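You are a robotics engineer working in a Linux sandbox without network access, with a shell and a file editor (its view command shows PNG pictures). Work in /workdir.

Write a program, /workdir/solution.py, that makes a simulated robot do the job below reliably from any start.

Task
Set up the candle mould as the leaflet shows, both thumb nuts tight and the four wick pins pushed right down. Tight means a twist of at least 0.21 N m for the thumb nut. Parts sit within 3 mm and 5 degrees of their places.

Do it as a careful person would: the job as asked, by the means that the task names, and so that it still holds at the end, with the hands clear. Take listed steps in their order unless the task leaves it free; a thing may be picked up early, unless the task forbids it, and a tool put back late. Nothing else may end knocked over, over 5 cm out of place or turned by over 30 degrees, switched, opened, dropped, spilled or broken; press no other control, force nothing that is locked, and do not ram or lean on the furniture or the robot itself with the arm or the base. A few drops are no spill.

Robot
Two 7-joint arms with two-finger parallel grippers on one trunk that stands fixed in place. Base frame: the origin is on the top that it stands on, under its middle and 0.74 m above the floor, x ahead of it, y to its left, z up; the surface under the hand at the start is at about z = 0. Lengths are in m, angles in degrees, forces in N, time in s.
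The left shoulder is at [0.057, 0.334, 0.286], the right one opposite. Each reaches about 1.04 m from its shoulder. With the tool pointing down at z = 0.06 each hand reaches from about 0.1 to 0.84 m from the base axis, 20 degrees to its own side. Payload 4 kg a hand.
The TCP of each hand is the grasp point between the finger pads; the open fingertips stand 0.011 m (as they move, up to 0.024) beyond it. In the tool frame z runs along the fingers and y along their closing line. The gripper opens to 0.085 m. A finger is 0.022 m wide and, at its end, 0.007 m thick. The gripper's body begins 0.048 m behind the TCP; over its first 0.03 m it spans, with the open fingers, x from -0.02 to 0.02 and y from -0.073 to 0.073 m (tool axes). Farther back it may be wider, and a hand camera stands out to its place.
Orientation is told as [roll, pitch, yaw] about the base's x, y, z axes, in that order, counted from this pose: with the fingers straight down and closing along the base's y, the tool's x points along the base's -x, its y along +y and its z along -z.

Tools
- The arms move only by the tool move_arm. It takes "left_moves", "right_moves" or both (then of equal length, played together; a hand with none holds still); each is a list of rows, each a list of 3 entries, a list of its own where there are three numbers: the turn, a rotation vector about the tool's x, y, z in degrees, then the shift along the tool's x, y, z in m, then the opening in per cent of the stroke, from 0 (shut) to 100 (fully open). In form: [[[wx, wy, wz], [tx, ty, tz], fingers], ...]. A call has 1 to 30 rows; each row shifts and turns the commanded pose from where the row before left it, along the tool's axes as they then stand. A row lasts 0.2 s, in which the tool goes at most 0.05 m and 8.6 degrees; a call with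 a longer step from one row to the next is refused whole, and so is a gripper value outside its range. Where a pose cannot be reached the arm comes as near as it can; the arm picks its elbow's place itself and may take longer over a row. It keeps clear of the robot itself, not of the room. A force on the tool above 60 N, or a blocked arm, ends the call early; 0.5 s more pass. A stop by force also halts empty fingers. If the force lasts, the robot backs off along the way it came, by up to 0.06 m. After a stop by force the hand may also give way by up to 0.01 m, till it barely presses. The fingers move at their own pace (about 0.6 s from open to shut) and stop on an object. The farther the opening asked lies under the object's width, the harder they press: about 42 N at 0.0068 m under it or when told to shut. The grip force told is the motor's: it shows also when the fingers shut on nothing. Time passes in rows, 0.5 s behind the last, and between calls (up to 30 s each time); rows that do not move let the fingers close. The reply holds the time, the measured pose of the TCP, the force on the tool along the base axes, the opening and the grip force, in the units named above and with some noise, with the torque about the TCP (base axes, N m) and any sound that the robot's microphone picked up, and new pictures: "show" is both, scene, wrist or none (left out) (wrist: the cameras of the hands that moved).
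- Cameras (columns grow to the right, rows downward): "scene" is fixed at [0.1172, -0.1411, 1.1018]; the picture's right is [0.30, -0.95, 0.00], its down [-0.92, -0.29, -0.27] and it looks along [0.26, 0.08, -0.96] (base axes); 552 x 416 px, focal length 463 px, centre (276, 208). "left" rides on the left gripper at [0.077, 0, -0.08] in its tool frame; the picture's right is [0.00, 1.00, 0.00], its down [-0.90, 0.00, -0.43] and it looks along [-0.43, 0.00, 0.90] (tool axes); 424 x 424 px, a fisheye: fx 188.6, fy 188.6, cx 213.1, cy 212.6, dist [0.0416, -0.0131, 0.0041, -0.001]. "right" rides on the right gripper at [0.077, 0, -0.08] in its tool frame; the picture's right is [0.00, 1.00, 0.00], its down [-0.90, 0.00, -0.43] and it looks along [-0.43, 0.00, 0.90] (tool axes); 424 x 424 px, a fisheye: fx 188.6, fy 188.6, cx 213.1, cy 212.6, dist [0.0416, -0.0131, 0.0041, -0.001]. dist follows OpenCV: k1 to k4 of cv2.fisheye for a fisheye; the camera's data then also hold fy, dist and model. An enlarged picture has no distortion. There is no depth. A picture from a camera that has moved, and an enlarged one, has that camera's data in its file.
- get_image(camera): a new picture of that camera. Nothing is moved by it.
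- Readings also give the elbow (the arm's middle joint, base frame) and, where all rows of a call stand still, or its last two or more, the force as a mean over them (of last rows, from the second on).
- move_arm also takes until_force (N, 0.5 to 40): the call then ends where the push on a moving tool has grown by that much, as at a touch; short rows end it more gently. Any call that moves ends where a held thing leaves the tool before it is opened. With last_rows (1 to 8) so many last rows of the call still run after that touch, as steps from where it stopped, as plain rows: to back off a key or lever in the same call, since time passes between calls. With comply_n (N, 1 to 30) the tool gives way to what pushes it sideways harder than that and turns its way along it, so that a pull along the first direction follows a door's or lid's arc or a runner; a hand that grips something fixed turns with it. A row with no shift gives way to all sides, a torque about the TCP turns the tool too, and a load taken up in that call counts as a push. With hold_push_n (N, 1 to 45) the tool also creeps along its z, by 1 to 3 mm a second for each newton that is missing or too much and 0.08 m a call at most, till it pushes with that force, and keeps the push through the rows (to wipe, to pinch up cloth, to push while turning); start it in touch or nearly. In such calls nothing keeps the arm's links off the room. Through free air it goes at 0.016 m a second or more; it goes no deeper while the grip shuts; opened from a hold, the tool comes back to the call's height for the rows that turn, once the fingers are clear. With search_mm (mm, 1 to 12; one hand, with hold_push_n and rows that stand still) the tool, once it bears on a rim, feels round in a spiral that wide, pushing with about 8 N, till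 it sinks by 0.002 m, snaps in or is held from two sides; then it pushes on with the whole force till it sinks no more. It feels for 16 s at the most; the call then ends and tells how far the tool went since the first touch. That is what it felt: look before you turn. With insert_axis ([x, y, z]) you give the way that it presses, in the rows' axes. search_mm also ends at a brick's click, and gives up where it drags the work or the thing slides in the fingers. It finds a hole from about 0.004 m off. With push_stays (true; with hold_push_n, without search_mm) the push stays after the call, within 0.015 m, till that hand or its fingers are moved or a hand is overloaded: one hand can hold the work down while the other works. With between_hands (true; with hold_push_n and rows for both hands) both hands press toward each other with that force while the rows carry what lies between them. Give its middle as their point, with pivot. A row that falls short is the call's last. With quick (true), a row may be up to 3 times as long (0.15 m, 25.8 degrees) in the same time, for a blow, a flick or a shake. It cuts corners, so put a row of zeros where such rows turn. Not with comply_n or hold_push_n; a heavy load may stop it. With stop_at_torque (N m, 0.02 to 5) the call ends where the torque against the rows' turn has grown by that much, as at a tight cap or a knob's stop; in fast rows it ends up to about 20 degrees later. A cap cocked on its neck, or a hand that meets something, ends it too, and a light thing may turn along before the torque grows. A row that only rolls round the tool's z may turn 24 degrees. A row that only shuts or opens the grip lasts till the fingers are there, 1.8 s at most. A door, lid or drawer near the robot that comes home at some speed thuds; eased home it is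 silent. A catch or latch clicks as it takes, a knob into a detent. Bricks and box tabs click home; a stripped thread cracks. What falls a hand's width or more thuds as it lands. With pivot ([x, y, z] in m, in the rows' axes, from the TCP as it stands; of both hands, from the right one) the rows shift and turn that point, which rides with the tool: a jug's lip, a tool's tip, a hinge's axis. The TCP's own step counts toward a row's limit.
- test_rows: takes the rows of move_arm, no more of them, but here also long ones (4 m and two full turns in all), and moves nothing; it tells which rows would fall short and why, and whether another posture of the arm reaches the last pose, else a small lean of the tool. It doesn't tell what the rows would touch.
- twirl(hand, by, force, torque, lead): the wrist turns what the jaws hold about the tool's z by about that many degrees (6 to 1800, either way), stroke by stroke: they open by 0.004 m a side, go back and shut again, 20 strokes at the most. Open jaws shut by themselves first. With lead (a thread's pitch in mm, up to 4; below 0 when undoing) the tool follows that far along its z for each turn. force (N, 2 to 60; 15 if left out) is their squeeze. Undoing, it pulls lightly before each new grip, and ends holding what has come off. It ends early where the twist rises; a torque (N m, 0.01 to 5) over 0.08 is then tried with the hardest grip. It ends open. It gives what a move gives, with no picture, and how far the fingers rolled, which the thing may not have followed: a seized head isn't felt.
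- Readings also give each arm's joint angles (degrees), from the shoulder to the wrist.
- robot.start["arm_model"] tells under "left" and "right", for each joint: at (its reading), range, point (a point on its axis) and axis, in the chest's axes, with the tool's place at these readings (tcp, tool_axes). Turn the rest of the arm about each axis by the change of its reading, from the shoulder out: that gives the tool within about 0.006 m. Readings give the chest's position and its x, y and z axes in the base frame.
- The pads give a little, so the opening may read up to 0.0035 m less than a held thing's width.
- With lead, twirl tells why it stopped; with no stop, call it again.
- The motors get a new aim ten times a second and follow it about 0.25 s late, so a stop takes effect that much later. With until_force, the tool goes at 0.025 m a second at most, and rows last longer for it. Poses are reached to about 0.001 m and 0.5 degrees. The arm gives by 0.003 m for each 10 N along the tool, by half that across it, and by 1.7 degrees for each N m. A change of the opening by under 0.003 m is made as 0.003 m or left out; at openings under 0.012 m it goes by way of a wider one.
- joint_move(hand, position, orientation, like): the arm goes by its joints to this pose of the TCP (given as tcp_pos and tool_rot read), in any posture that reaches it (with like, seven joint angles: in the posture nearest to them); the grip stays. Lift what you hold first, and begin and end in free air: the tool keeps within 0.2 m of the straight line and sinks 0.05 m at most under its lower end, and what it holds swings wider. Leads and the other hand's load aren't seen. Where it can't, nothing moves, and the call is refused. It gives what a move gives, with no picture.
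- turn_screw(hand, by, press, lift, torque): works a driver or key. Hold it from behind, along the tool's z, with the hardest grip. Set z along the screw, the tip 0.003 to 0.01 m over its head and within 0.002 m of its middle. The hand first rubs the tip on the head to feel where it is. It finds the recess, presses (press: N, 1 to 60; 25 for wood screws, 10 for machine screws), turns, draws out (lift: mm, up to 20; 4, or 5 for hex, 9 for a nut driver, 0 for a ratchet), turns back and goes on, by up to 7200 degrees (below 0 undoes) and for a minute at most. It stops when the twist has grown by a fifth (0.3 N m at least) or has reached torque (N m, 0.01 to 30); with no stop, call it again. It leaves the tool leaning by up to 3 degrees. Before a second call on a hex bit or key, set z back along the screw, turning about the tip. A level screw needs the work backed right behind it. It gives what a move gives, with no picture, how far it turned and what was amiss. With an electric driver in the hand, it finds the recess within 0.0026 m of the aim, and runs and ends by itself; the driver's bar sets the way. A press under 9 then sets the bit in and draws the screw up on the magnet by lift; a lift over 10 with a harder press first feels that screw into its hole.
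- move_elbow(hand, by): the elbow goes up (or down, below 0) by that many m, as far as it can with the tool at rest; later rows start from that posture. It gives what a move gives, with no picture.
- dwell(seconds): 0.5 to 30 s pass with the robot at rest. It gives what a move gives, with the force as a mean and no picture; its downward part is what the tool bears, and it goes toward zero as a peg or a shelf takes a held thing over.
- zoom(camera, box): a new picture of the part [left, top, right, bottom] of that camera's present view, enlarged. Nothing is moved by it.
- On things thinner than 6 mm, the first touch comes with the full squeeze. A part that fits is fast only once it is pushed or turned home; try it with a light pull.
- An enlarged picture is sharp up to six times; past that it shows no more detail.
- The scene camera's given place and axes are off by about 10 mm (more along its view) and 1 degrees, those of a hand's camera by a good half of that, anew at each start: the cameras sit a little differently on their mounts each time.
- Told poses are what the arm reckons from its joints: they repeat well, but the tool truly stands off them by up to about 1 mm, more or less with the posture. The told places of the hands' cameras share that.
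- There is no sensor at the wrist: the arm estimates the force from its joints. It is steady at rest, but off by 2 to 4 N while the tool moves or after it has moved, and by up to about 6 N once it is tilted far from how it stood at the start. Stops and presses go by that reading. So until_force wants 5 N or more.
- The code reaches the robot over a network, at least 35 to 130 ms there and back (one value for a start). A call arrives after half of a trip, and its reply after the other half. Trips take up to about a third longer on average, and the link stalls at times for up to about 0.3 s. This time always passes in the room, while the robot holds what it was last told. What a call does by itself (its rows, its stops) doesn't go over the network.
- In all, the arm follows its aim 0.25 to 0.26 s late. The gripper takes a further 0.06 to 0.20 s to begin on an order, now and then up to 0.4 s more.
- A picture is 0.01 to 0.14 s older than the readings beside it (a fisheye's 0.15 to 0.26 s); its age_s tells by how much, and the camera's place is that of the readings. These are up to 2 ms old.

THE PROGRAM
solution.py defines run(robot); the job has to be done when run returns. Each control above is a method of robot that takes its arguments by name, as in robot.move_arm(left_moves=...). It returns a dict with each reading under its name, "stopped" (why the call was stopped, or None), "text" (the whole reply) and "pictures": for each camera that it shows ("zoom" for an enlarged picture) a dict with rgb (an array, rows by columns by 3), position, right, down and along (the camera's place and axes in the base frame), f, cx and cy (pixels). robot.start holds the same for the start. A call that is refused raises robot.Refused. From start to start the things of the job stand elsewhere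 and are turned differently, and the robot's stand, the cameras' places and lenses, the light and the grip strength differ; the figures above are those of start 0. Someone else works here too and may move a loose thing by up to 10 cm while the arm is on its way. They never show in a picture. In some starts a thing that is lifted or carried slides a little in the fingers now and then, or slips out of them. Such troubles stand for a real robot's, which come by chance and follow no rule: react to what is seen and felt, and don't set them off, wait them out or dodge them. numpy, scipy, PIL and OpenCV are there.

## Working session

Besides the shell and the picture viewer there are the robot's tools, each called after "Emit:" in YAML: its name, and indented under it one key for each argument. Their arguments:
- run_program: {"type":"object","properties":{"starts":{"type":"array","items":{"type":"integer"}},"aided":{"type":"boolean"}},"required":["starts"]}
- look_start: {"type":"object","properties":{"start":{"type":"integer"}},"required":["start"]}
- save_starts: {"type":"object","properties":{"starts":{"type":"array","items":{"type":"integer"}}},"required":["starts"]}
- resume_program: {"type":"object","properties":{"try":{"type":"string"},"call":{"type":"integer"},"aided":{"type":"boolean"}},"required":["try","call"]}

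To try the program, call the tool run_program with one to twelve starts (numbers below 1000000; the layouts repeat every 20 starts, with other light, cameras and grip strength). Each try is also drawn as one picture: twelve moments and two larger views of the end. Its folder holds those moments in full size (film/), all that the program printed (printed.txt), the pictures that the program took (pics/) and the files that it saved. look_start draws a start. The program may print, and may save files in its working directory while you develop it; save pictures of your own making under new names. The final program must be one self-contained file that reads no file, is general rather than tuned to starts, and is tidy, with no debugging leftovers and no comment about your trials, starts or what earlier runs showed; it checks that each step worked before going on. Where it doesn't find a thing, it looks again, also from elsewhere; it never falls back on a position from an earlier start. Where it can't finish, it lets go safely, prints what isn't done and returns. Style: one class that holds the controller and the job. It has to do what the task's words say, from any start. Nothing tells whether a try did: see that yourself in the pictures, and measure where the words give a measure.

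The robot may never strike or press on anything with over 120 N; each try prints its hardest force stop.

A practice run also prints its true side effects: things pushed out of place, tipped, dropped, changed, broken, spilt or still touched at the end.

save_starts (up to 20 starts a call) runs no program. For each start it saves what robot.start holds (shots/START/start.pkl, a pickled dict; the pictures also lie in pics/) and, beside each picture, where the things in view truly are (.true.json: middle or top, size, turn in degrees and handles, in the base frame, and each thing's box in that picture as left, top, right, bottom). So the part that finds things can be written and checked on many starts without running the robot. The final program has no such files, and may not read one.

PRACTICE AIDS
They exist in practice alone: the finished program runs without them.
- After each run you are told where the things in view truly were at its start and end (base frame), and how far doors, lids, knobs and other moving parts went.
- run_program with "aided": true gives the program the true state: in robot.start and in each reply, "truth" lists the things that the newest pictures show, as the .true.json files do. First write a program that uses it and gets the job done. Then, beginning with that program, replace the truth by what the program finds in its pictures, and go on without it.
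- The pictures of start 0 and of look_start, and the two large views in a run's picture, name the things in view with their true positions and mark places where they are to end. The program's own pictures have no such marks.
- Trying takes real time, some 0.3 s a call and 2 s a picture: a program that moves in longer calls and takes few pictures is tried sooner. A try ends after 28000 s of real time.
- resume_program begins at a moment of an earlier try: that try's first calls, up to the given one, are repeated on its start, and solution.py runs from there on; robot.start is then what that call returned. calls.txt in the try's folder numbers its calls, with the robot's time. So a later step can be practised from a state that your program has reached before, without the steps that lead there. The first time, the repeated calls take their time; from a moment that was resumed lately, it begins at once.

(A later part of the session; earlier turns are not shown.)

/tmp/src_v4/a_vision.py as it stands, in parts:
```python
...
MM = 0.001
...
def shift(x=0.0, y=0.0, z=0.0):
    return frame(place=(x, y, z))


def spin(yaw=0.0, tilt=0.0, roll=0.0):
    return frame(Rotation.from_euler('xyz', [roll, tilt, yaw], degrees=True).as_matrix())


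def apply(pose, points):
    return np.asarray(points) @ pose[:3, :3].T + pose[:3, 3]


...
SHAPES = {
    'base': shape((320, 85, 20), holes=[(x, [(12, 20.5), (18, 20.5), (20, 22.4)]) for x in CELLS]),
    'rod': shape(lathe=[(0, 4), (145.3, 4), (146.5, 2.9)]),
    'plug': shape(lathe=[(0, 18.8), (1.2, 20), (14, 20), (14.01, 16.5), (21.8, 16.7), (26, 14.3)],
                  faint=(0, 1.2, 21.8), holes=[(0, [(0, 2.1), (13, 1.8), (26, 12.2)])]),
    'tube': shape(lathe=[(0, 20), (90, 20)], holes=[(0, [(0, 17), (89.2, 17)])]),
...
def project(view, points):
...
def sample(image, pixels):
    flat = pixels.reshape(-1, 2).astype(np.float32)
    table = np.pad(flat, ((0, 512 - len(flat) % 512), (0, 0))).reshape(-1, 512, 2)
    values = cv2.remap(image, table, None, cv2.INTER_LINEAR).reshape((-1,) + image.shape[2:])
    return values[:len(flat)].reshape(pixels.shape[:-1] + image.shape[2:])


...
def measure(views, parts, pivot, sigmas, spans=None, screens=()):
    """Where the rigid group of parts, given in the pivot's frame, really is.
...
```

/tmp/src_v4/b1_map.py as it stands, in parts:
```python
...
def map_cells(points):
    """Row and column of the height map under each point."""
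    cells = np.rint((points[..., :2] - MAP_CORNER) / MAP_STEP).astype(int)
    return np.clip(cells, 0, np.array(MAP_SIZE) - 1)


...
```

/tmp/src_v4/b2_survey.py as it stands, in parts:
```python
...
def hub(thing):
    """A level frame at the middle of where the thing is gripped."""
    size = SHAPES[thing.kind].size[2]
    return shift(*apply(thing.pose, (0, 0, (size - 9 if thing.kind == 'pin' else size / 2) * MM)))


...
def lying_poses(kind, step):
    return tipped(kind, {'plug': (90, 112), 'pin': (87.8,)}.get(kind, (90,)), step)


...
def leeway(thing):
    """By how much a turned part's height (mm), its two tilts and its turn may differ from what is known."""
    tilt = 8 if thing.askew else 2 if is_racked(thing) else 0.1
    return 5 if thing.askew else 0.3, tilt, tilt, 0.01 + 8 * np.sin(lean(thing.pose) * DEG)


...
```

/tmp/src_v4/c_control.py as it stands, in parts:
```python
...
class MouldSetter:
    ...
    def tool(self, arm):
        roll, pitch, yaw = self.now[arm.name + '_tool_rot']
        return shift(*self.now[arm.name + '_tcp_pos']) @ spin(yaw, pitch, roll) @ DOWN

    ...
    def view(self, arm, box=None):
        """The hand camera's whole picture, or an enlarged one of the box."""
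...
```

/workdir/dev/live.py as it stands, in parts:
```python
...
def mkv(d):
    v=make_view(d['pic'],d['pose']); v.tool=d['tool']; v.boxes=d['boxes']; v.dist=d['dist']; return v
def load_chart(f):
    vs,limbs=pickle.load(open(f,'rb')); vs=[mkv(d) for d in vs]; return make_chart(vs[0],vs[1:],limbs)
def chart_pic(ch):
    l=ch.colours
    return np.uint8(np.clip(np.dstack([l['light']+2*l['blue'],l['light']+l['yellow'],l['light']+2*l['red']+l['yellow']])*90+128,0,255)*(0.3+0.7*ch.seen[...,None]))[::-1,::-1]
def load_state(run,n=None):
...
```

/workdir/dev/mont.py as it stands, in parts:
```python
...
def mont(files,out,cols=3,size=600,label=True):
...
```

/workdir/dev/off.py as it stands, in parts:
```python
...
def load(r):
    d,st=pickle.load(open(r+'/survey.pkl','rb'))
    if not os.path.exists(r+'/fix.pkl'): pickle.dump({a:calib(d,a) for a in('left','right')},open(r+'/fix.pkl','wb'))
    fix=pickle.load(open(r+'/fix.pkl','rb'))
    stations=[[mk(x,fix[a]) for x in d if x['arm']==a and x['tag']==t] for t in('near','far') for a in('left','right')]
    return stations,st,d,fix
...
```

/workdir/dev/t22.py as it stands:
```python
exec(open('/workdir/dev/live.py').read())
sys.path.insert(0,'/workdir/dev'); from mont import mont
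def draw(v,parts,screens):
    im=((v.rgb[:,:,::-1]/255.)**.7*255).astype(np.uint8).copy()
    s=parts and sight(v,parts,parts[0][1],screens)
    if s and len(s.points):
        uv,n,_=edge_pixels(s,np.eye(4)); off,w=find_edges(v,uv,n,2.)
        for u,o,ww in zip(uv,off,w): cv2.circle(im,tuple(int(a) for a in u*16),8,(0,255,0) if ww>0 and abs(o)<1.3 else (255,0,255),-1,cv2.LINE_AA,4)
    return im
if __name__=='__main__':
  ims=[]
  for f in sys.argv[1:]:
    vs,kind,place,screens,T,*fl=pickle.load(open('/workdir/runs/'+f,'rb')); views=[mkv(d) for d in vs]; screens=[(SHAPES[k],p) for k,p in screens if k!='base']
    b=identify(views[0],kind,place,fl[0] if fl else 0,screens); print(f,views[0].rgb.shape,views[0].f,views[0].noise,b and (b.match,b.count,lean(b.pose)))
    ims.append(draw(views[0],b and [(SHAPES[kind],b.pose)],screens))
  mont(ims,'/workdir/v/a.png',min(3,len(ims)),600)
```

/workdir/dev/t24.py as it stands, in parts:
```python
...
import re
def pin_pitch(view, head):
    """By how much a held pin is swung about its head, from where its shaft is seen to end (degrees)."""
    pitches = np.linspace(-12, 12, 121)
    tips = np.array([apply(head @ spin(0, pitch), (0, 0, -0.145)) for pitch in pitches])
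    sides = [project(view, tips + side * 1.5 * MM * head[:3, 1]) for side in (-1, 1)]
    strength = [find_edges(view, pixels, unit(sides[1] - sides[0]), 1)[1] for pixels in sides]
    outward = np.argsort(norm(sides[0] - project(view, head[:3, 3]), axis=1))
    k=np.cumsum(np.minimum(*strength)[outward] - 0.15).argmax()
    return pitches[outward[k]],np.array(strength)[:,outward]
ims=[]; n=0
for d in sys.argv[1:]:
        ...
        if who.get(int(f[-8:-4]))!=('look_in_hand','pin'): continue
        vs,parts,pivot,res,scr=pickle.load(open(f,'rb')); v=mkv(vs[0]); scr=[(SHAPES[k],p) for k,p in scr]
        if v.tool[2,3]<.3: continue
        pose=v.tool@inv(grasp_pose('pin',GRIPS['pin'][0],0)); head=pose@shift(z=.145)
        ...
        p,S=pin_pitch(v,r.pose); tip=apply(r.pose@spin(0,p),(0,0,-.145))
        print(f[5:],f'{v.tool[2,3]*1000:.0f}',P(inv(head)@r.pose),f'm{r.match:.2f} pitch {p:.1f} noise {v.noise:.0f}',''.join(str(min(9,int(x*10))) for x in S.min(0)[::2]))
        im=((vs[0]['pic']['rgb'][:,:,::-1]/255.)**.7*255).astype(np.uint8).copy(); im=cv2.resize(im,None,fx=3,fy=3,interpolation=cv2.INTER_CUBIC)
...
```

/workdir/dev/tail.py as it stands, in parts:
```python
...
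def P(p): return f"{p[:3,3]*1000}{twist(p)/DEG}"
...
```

View /workdir/v/a.png

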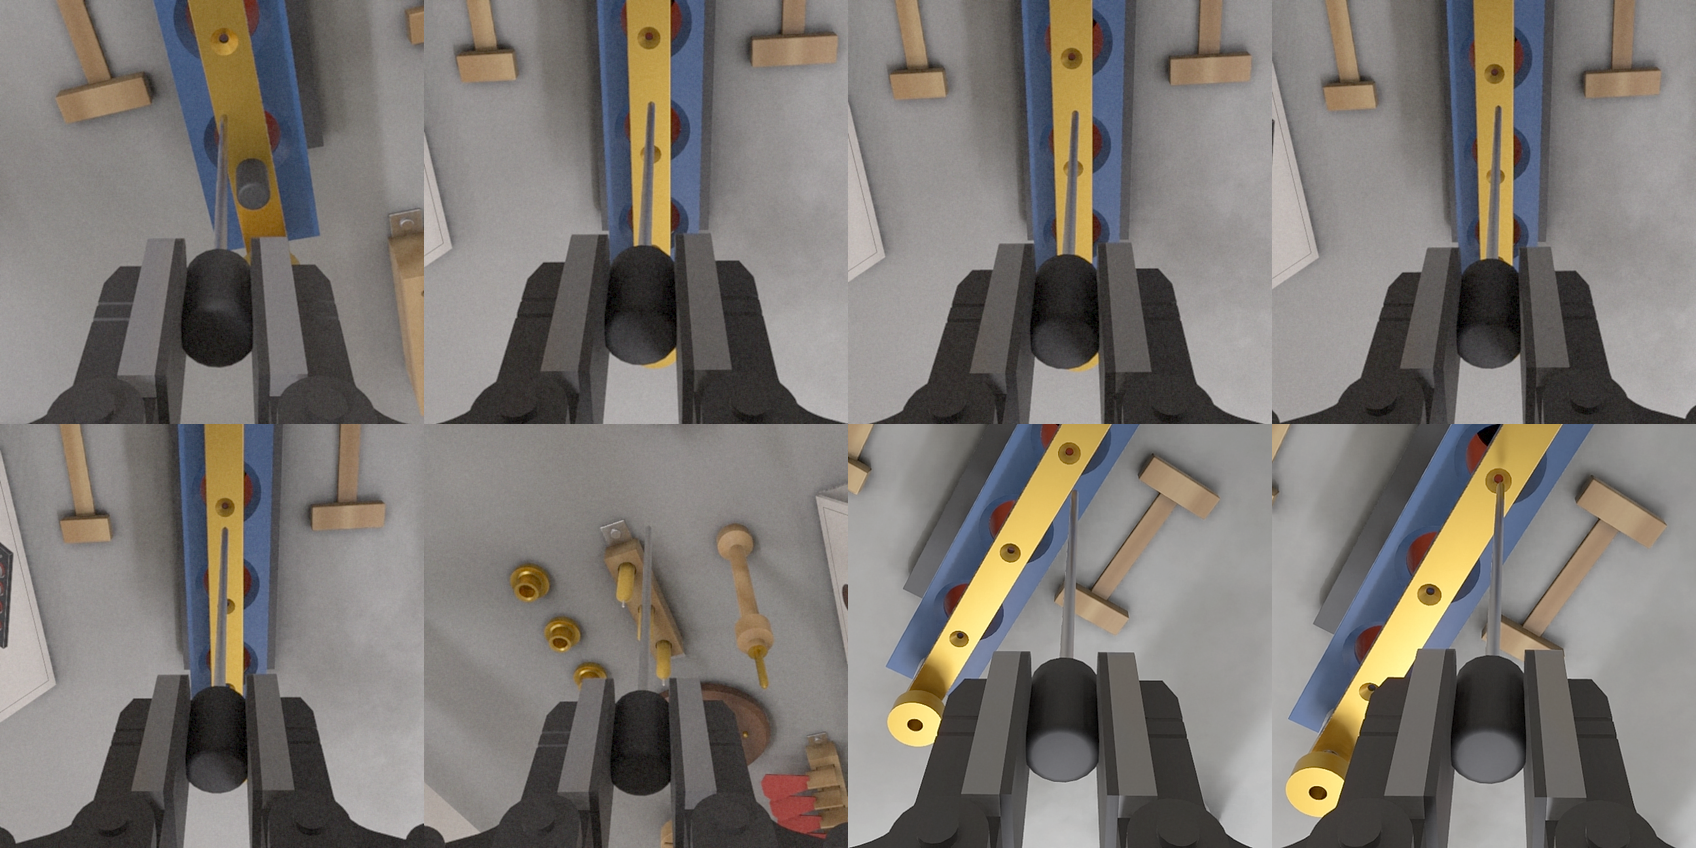

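```bash
cd /workdir && python - <<'E'
s=open('dev/t24.py').read()
a=s.index('def pin_pitch'); b=s.index('ims=[]')
s=s[:a]+'''def pin_pitch(view, head):
    pitches = np.linspace(-14, 14, 141)
    tips = np.array([apply(head @ spin(0, pitch), (0, 0, -0.145)) for pitch in pitches])
    outward = np.argsort(norm(project(view, tips) - project(view, head[:3, 3]), axis=1))
    across = np.outer((-2.7, -0.7, 0, 0.7, 2.7), head[:3, 1] * MM)
    strip = cv2.blur(sample(np.float32(view.rgb), project(view, tips[outward, None] + across)), (1, 3))
    ridge = norm(strip[:, 1:-1, None] - strip[:, None, [0, -1]], axis=3).min(2).max(1) / (view.noise / 128)
    return pitches[outward[np.cumsum(np.clip(ridge / TH - 1, -1, CAP)).argmax()]], ridge
TH,CAP=6,.5
'''+s[b:]
s=s.replace("''.join(str(min(9,int(x*10))) for x in S.min(0)[::2])","''.join('0123456789#'[min(10,int(x/2))] for x in S[::2])").replace("vs,parts,pivot,res,scr=pickle.load(open(f,'rb'));","D=pickle.load(open(f,'rb'))\n        if len(D)<5: continue\n        vs,parts,pivot,res,scr=D;").replace("if v.tool[2,3]<.3: continue","if v.tool[2,3]<ZMIN: continue").replace("ims=[]; n=0","ims=[]; n=0; ZMIN=float(os.environ.get('ZMIN',.3))")
open('dev/t24.py','w').write(s)
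E
ZMIN=.32 python dev/t24.py runs/019_start1{32,37,46,38,49} runs/018_start1{32,34,36,38,46,49}
```

```text
019_start132/f0621.pkl 362 [-0.1  0.1 -0.2][-0.9  0.  -0. ] m0.70 pitch 6.0 noise 168 ###89998###########################21100127549###8300000000000000000000
019_start132/f0625.pkl 325 [-0.1  0.1 -0.2][-0.8  0.  -0. ] m0.67 pitch 3.4 noise 166 99####99###############68#########8#848#9##7200000000010001001000000000
019_start132/f0730.pkl 325 [-0.  -0.1 -0.1][ 0.7  0.  -0. ] m0.68 pitch 4.2 noise 156 ##################################348######5432211111100001010000000000
019_start146/f0853.pkl 363 [0.2 0.2 1. ][-1. -0. -0.] m0.70 pitch -0.2 noise 211 777778############################620100011012217#966101101000000000000
019_start146/f0874.pkl 326 [0.2 0.1 0.9][-0.5 -0.  -0. ] m0.65 pitch -1.6 noise 210 999865533343237##############863100010000000016764487744100000000000000
019_start146/f0898.pkl 328 [0.1 0.1 2.1][ 0.1 -0.  -0. ] m0.51 pitch -6.6 noise 220 ###################11111101111000007#427###9##0000000000010000000000000
019_start146/f0918.pkl 363 [0.1 0.2 0.8][ 0.4 -0.  -0. ] m0.53 pitch -5.2 noise 219 766###################3000000001110110000026449##9672000000000000000000
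019_start146/f0922.pkl 327 [0.1 0.3 0.9][ 0.4 -0.  -0. ] m0.51 pitch -5.4 noise 224 ######################20000000000001129433####6#50110000000000000000000
019_start146/f0941.pkl 363 [0.2 0.2 1.1][ 0.5 -0.  -0. ] m0.55 pitch -4.6 noise 222 ########################20100000000000000049747#97#71000000000000000000
019_start146/f0945.pkl 328 [0.1 0.1 1.1][ 0.5 -0.  -0. ] m0.44 pitch -4.6 noise 218 ########################200010110011018#9#######30000111010101000000000
019_start146/f0967.pkl 363 [0.1 0.2 1.2][ 0.5 -0.  -0. ] m0.51 pitch -4.0 noise 221 77#######################5100100000100000045135555450011001000000000111
019_start146/f0971.pkl 328 [0.1 0.2 1.2][ 0.5 -0.  -0. ] m0.48 pitch -4.0 noise 211 87#######################6111100100010001001632279765441100000100110000
019_start146/f0993.pkl 363 [0.2 0.2 1.6][ 0.5 -0.  -0. ] m0.65 pitch -3.0 noise 216 776#########################200000000100003655###8561000000000000000011
019_start146/f0997.pkl 327 [0.2 0.2 1.6][ 0.4 -0.  -0. ] m0.64 pitch -3.0 noise 217 9###########################21111110000011000154226#9855700011000000100
019_start146/f1017.pkl 363 [0.2 0.1 2. ][ 0.5 -0.  -0. ] m0.70 pitch -1.4 noise 223 ################################01000001104#426434451000000000000000000
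019_start146/f1021.pkl 326 [ 0.2 -0.   2. ][ 0.5 -0.   0. ] m0.65 pitch -1.4 noise 217 9##6#99#########################01110000110001112899######9011111010000
019_start146/f1043.pkl 363 [0.2 0.2 2.3][ 0.4 -0.  -0. ] m0.76 pitch -0.6 noise 225 777###############################2000000005622556663000100000000000001
019_start146/f1047.pkl 326 [0.2 0.1 2.3][ 0.4 -0.  -0. ] m0.71 pitch -0.6 noise 220 #9668#############################111111011111101154126##75461000011000
019_start146/f1068.pkl 362 [0.1 0.2 2.5][ 0.4 -0.  -0. ] m0.72 pitch 0.0 noise 226 7758###############################51000002645###6241000000000001001100
019_start146/f1072.pkl 326 [0.2 0.1 2.5][ 0.4 -0.  -0. ] m0.71 pitch 0.0 noise 218 ###889#############################711111111110000112656#757#9311000101
019_start146/f1092.pkl 363 [0.1 0.1 2.9][ 0.3 -0.  -0. ] m0.76 pitch 7.0 noise 229 56777##################################4011##437997#9000000000000000010
019_start146/f1096.pkl 324 [0.1 0.  2.9][ 0.3 -0.   0. ] m0.73 pitch 1.6 noise 214 #######################################41011011111111111386##9####40110
019_start146/f1117.pkl 362 [0.  0.1 3.4][ 0.1  0.  -0. ] m0.66 pitch 2.8 noise 212 67865344443444322223345557876421111453246751100000000000000000010000100
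019_start138/f0872.pkl 363 [0.1 0.2 0.4][ 0.4 -0.  -0. ] m0.63 pitch 6.6 noise 139 ####################################5100002##8###69#2000000000000000000
019_start138/f0876.pkl 324 [ 0.2 -0.   0.3][ 0.8 -0.   0. ] m0.60 pitch 8.2 noise 144 ################################99##47#########86#9#####000000000000000
019_start149/f1070.pkl 363 [0.1 0.  0.1][ 0.7 -0.  -0. ] m0.66 pitch 0.0 noise 187 ##################################63100000005#########20001000000000000
019_start149/f1074.pkl 324 [ 0.1 -0.   0. ][ 0.7 -0.   0. ] m0.63 pitch 9.0 noise 187 ##9##############################67####6##57767766555545551000000000000
018_start134/f0631.pkl 362 [-0.  -0.1 -0.4][-0.9  0.   0. ] m0.66 pitch -0.2 noise 194 332222443455778999877889#######6##7100000016884589772000000000000000000
018_start134/f0635.pkl 326 [ 0.  -0.2 -0.5][-0.9  0.   0. ] m0.62 pitch 5.0 noise 199 22323344666788876445#77###9996668#7005#422####4310000000001110000000000
```

```bash
cd /workdir && for r in 138 149; do echo == $r; grep -v '^      #' runs/019_start$r/log.txt | grep -n -A40 'DROPPED pin' | grep -v 'fit ' | cut -c1-260 | head -24; ls runs/019_start$r/state*.pkl | tail -3; done; python - <<'E'
exec(open('/workdir/dev/live.py').read())
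s=load_state('019_start149'); print(np.degrees(s.arms[0].limits))
E
```

```text
== 138
280:DROPPED pin [ 435.5 -122.8  363.1]
281-TRUTH [('wick pin', [0.357, -0.032, 0.097], [0.019, 0.174]), ('wick pin', [0.416, -0.069, 0.041], [0.017, 0.064]), ('wick pin', [0.441, -0.22, 0.084], [0.006, 0.161]), ('wick pin', [0.441, -0.259, 0.084], [0.006, 0.161]), ('pin guide bar', [0.355, 0.058, 0
282-!! take: RuntimeError dropped on purpose
283-!! install: RuntimeError dropped on purpose
284-  SEEK pin [ 435.5 -122.8  363.1]
285-    identify pin #735 at [ 435.5 -122.8   12. ] floor 0 cpu 8 None
286-  suspects 1s pin False [ 442 -258] [ 441 -180] [ 442 -297] [ 442 -219] [ 444 -222] [354  88] [352 148] [ 442 -258] [356 -32] [356  28]
287-    identify pin #759 at [ 441.4 -179.9  151.5] floor 0 cpu 7 None
288-    identify pin #763 at [ 442.  -297.1  151.5] floor 0 cpu 5 None
289-    identify pin #767 at [530. 106. 154.] floor 2 cpu 5 None
290-  suspects 1s pin False [ 442 -258] [ 441 -180] [ 442 -297] [ 442 -219] [ 442 -260] [ 442 -222] [452 -64] [356 -32] [354  88] [352 148]
291-    identify pin #781 at [452. -64. 154.] floor 0 cpu 5 None
292-    identify pin #785 at [452.  20. 154.] floor 0 cpu 5 None
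293-    identify pin #789 at [268. 144.   0.] floor 0 cpu 6 None
294-  suspects 2s pin False [ 442 -258] [ 441 -180] [ 442 -297] [ 442 -219] [446 118] [ 442 -260] [ 442 -222] [452 -64] [356 -32] [354  88]
295-    identify pin #803 at [446. 118. 154.] floor 0 cpu 6 None
296-    identify pin #807 at [406.  22.   0.] floor 0 cpu 6 None
297-    identify pin #811 at [482. 144.   0.] floor 0 cpu 7 None
298-  suspects 2s pin False [ 442 -258] [ 441 -180] [ 442 -297] [ 442 -219] [446 118] [ 442 -260] [ 442 -222] [452 -64] [356 -32] [482 152]
299-    identify pin #828 at [408. -42.   0.] floor 0 cpu 6 None
300-    identify pin #836 at [ 470. -258.    0.] floor 0 cpu 7 None
301-    identify pin #840 at [ 470. -204.    0.] floor 0 cpu 7 None
302-NUT {'name': 'thumb nut', 'centre': [0.357, -0.08, 0.168], 'size': [0.03, 0.03, 0.016], 'yaw': 117.0, 'tilt': 0, 'foot_top_z': [0.16, 0.176]}
303-  suspects 3s pin True [ 442 -258] [ 441 -180] [ 442 -297] [ 442 -219] [446 118] [ 442 -260] [ 442 -222] [452 -64] [364 206] [356 -32]
runs/019_start138/state0895.pkl
runs/019_start138/state0932.pkl
runs/019_start138/state0935.pkl
== 149
283:DROPPED pin [427.3 164.3 362.2]
284-TRUTH [('wick pin', [0.476, 0.235, 0.005], [-0.008, 0.017]), ('wick pin', [0.441, 0.069, 0.084], [0.006, 0.161]), ('wick pin', [0.441, 0.03, 0.084], [0.006, 0.161]), ('wick pin', [0.441, -0.009, 0.084], [0.006, 0.161]), ('pin guide bar', [0.366, 0.34, 0.14
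285-!! take: RuntimeError dropped on purpose
286-!! install: RuntimeError dropped on purpose
287-  SEEK pin [427.3 164.3 362.2]
288-    identify pin #797 at [427.3 164.3  12. ] floor 0 cpu 7 None
289-  suspects 2s pin False [442  30] [441 108] [441 -49] [441  29] [441 -10] [441  68] [442  70] [442  30] [380 352] [438  -4]
290-    identify pin #825 at [441.2 107.7 151.5] floor 0 cpu 6 None
291-    identify pin #829 at [441.1 -48.7 151.5] floor 0 cpu 5 None
292-    identify pin #836 at [380. 352. 154.] floor 124 cpu 3 None
293-  suspects 2s pin False [442  30] [441 108] [441 -49] [441  29] [441 -10] [441  68] [352 238] [440  -8] [368 250] [440  68]
294-    identify pin #853 at [352. 238. 154.] floor 124 cpu 3 None
295-    identify pin #860 at [482. 292. 154.] floor 0 cpu 6 None
296-    identify pin #864 at [422. 280.   0.] floor 0 cpu 7 None
297-  suspects 3s pin False [442  30] [441 108] [441 -49] [441  29] [441 -10] [441  68] [352 238] [440  -8] [368 250] [440  68]
298-    identify pin #878 at [474. 396. 154.] floor 0 cpu 8 None
299-    identify pin #885 at [ 594. -298.    0.] floor 0 cpu 8 None
300-  suspects 4s pin False [442  30] [441 108] [441 -49] [441  29] [441 -10] [441  68] [432  74] [376 494] [382 200] [352 238]
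301-    identify pin #902 at [376. 494. 154.] floor 20 cpu 4 None
302-  suspects 4s pin True [442  30] [441 108] [441 -49] [441  29] [441 -10] [441  68] [438 366] [432  74] [376 494] [434  34]
303-    identify pin #922 at [438. 366. 154.] floor 0 cpu 8 None
304-    identify pin #928 at [ 370. -488.    0.] floor 0 cpu 10 None
305-    identify pin #935 at [-336. -122.    0.] floor 0 cpu 10 None
306-  suspects 4s pin True [442  30] [441 108] [441 -49] [441  29] [441 -10] [441  68] [438 366] [432  74] [376 494] [432  36]
runs/019_start149/state1129.pkl
runs/019_start149/state1163.pkl
runs/019_start149/state1299.pkl
[[-175.  175.]
 [-126.  126.]
 [-175.  175.]
 [   2.  145.]
 [-175.  175.]
 [-117.  117.]
 [-175.  175.]]
```

```bash
cd /workdir && ls runs/019_start149/chart*.pkl | tr '\n' ' '; ls runs/019_start138/chart*.pkl | tr '\n' ' '; python - <<'E'
exec(open('/workdir/dev/live.py').read())
sys.path.insert(0,'/workdir/dev'); from mont import mont
ims=[]
for run,n,c in (('019_start149',797,(.46,.25)),('019_start138',735,(.42,-.06))):
    fs=[f for f in sorted(glob.glob(f'runs/{run}/chart*.pkl')) if int(f[-8:-4])>n][:3]
    for f in fs:
        ch=load_chart(f); im=chart_pic(ch)[::-1,::-1]
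        (r0,c0),(r1,c1)=map_cells(np.array([[c[0]-.2,c[1]-.2,0],[c[0]+.2,c[1]+.2,0]])); ims.append(im[r0:r1,c0:c1][::-1,::-1].copy()); print(f,ch.eye)
mont(ims,'v/a.png',3,500)
E
```

```text
runs/019_start149/chart0031.pkl runs/019_start149/chart0038.pkl runs/019_start149/chart0050.pkl runs/019_start149/chart0063.pkl runs/019_start149/chart0073.pkl runs/019_start149/chart0101.pkl runs/019_start149/chart0111.pkl runs/019_start149/chart0173.pkl runs/019_start149/chart0183.pkl runs/019_start149/chart0811.pkl runs/019_start149/chart0821.pkl runs/019_start149/chart0849.pkl runs/019_start149/chart0874.pkl runs/019_start149/chart0895.pkl runs/019_start149/chart0915.pkl runs/019_start149/chart0949.pkl runs/019_start149/chart0971.pkl runs/019_start149/chart0998.pkl runs/019_start149/chart1020.pkl runs/019_start149/chart1043.pkl runs/019_start149/chart1173.pkl runs/019_start149/chart1186.pkl runs/019_start149/chart1211.pkl runs/019_start149/chart1236.pkl runs/019_start149/chart1263.pkl runs/019_start149/chart1290.pkl runs/019_start138/chart0031.pkl runs/019_start138/chart0038.pkl runs/019_start138/chart0050.pkl runs/019_start138/chart0062.pkl runs/019_start138/chart0128.pkl runs/019_start138/chart0138.pkl runs/019_start138/chart0506.pkl runs/019_start138/chart0516.pkl runs/019_start138/chart0745.pkl runs/019_start138/chart0755.pkl runs/019_start138/chart0777.pkl runs/019_start138/chart0799.pkl runs/019_start138/chart0824.pkl runs/019_start138/chart0850.pkl runs/019_start149/chart0811.pkl [0.4 0.1 0.5]
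runs/019_start149/chart0821.pkl [0.2 0.2 0.5]
runs/019_start149/chart0849.pkl [ 0.4 -0.   0.5]
runs/019_start138/chart0745.pkl [ 0.4 -0.1  0.5]
runs/019_start138/chart0755.pkl [0.2 0.  0.5]
runs/019_start138/chart0777.pkl [ 0.4 -0.3  0.5]
```

View /workdir/v/a.png

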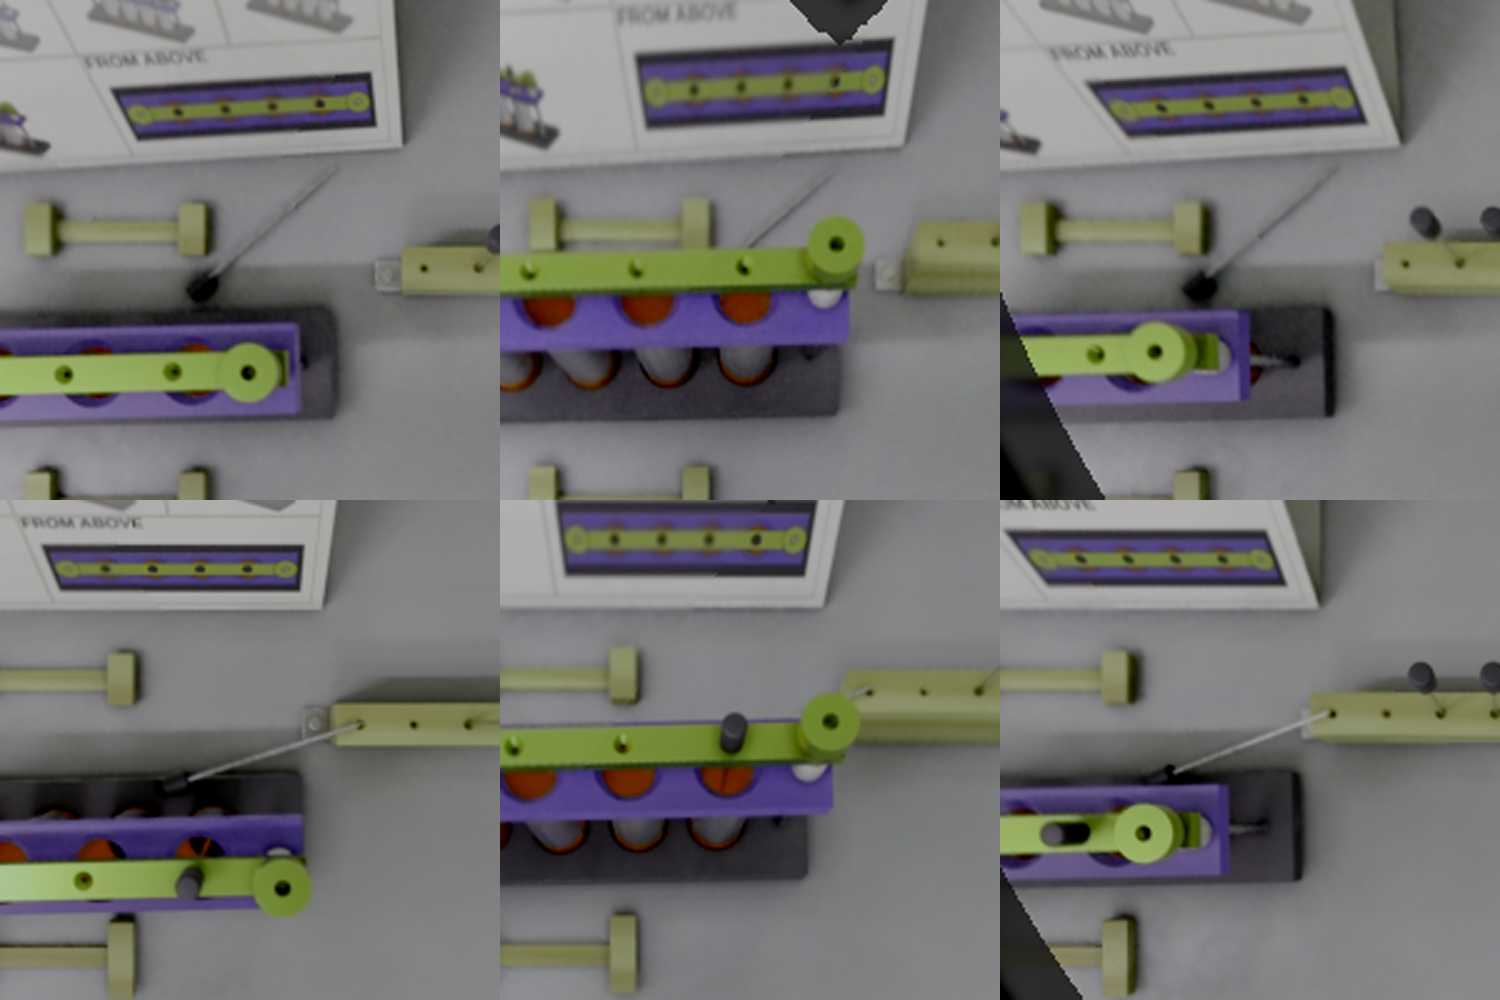

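```bash
cd /workdir && grep -v '^      #' runs/019_start136/log.txt | grep -A14 'DROPPED tube' | cut -c1-330; python dev/t22.py 019_start136/i0614.pkl 019_start136/i0959.pkl 019_start136/i0927.pkl 019_start136/i0777.pkl 019_start136/i0984.pkl 019_start138/i0858.pkl
```

```text
DROPPED tube [388.9 254.6 285.5]
TRUTH [('mould tube', [0.436, 0.331, 0.02], [-0.004, 0.044]), ('mould tube', [0.068, 0.222, 0.045], [0.0, 0.09]), ('mould tube', [0.355, -0.021, 0.071], [0.026, 0.116]), ('mould tube', [0.492, 0.293, 0.045], [0.0, 0.09])]
!! take: RuntimeError dropped on purpose
!! install: RuntimeError dropped on purpose
  SEEK tube [388.9 254.6 285.5]
    identify tube #579 at [388.9 254.6  12. ] floor 0 cpu 6 None
  suspects 2s tube False [492 292] [-76 783] [-73 703] [441 325] [473  33] [741 332]
    identify tube #604 at [-76. 783.   0.] floor 0 cpu 5 None
    identify tube #609 at [-73.  703.3   0. ] floor 0 cpu 5 None
    identify tube #614 at [441.  325.3   0. ] floor 0 cpu 7 None
  suspects 2s tube False [ 68 222] [490 292] [360 -30] [-177  413] [-122 1066] [-76 783] [-73 703] [442 325] [471  34] [ 740 -338]
    identify tube #630 at [-177.3  412.7    0. ] floor 0 cpu 5 None
    identify tube #635 at [-121.7 1066.2    0. ] floor 0 cpu 5 None
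    identify tube #640 at [471.4  34.1   0. ] floor 0 cpu 6 None
  suspects 3s tube False [ 68 222] [490 292] [360 -30] [-177  413] [-131  882] [-122 1066] [ 195 1049] [345 838] [346 992] [374 866]
019_start136/i0614.pkl (424, 424, 3) 862.2 112.56592559814453 None
019_start136/i0959.pkl (424, 424, 3) 863.3 85.59574890136719 None
019_start136/i0927.pkl (424, 424, 3) 862.2 81.10179901123047 None
019_start136/i0777.pkl (424, 424, 3) 876.3 89.06713104248047 (np.float64(0.6569767441860465), 113, 90.53975750470799)
019_start136/i0984.pkl (424, 424, 3) 631.2 123.74043273925781 (np.float64(0.6357142857142857), 89, 93.47012118359197)
019_start138/i0858.pkl (424, 424, 3) 1096.9 76.41250610351562 (np.float64(0.7181818181818183), 108, 84.68169312409907)
```

View /workdir/v/a.png

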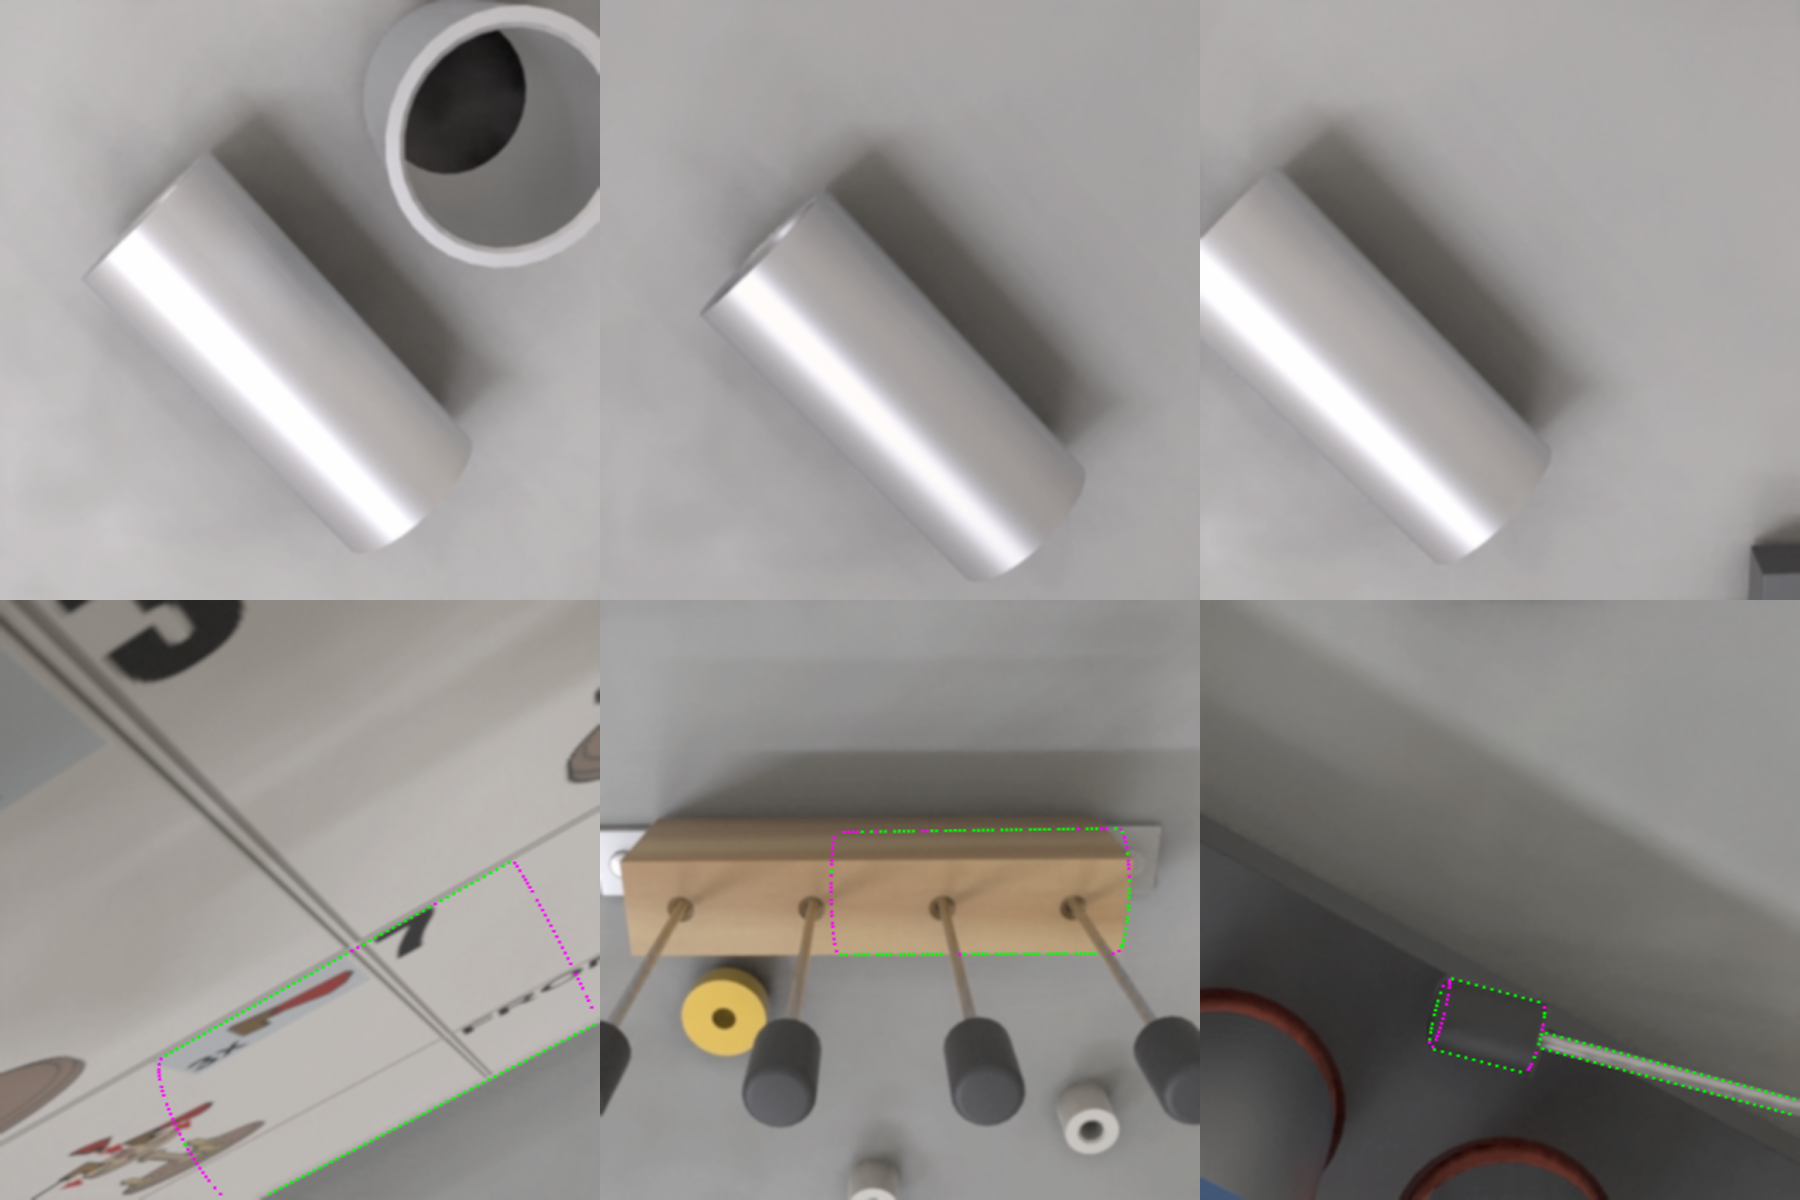

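```bash
cd /workdir && cat > /tmp/q.py <<'E'
exec(open('/workdir/dev/t22.py').read().split("if __name__")[0])
ims=[]
for f in ['019_start136/i0614.pkl','019_start136/i0959.pkl']:
    vs,kind,place,screens,T,*fl=pickle.load(open('/workdir/runs/'+f,'rb')); v=mkv(vs[0]); screens=[(SHAPES[k],p) for k,p in screens if k!='base']
    R=[]
    for rest in lying_poses(kind,15):
        pose=shift(*(place[:2]-hub(Bag(kind=kind,pose=rest))[:2,3]),0)@rest; t=Bag(kind=kind,pose=pose,askew=False); r=Bag(pose=hub(t)); part=inv(r.pose)@pose; sg=(9,9,*leeway(t))
        for sp in ((28,28,0,0,0,8),None): r=measure([v],[(SHAPES[kind],part)],r.pose,sg,sp,screens)
        R.append((r.match,r.count,r.pose@part,r.pose))
    R.sort(key=lambda r:-r[0])
    for r in R[:3]: print(f'{r[0]:.2f}',r[1],P(r[3])); ims.append(draw(v,[(SHAPES[kind],r[2])],screens))
mont(ims,'/workdir/v/a.png',3,600)
E
python /tmp/q.py
```

```text
0.48 78 [447.8 318.1  20. ][-0.   0.  -2.2]
0.45 74 [449.3 319.4  20. ][-0.   0.  12.8]
0.34 53 [434.6 331.7  20. ][ 0.  -0.  -7.5]
0.46 95 [449.  319.7  20. ][ 0.  -0.  -2.2]
0.46 100 [448.9 319.6  20. ][ 0.  -0.  12.8]
0.21 41 [448.4 322.2  20. ][ 0.  -0.  -5.9]
```

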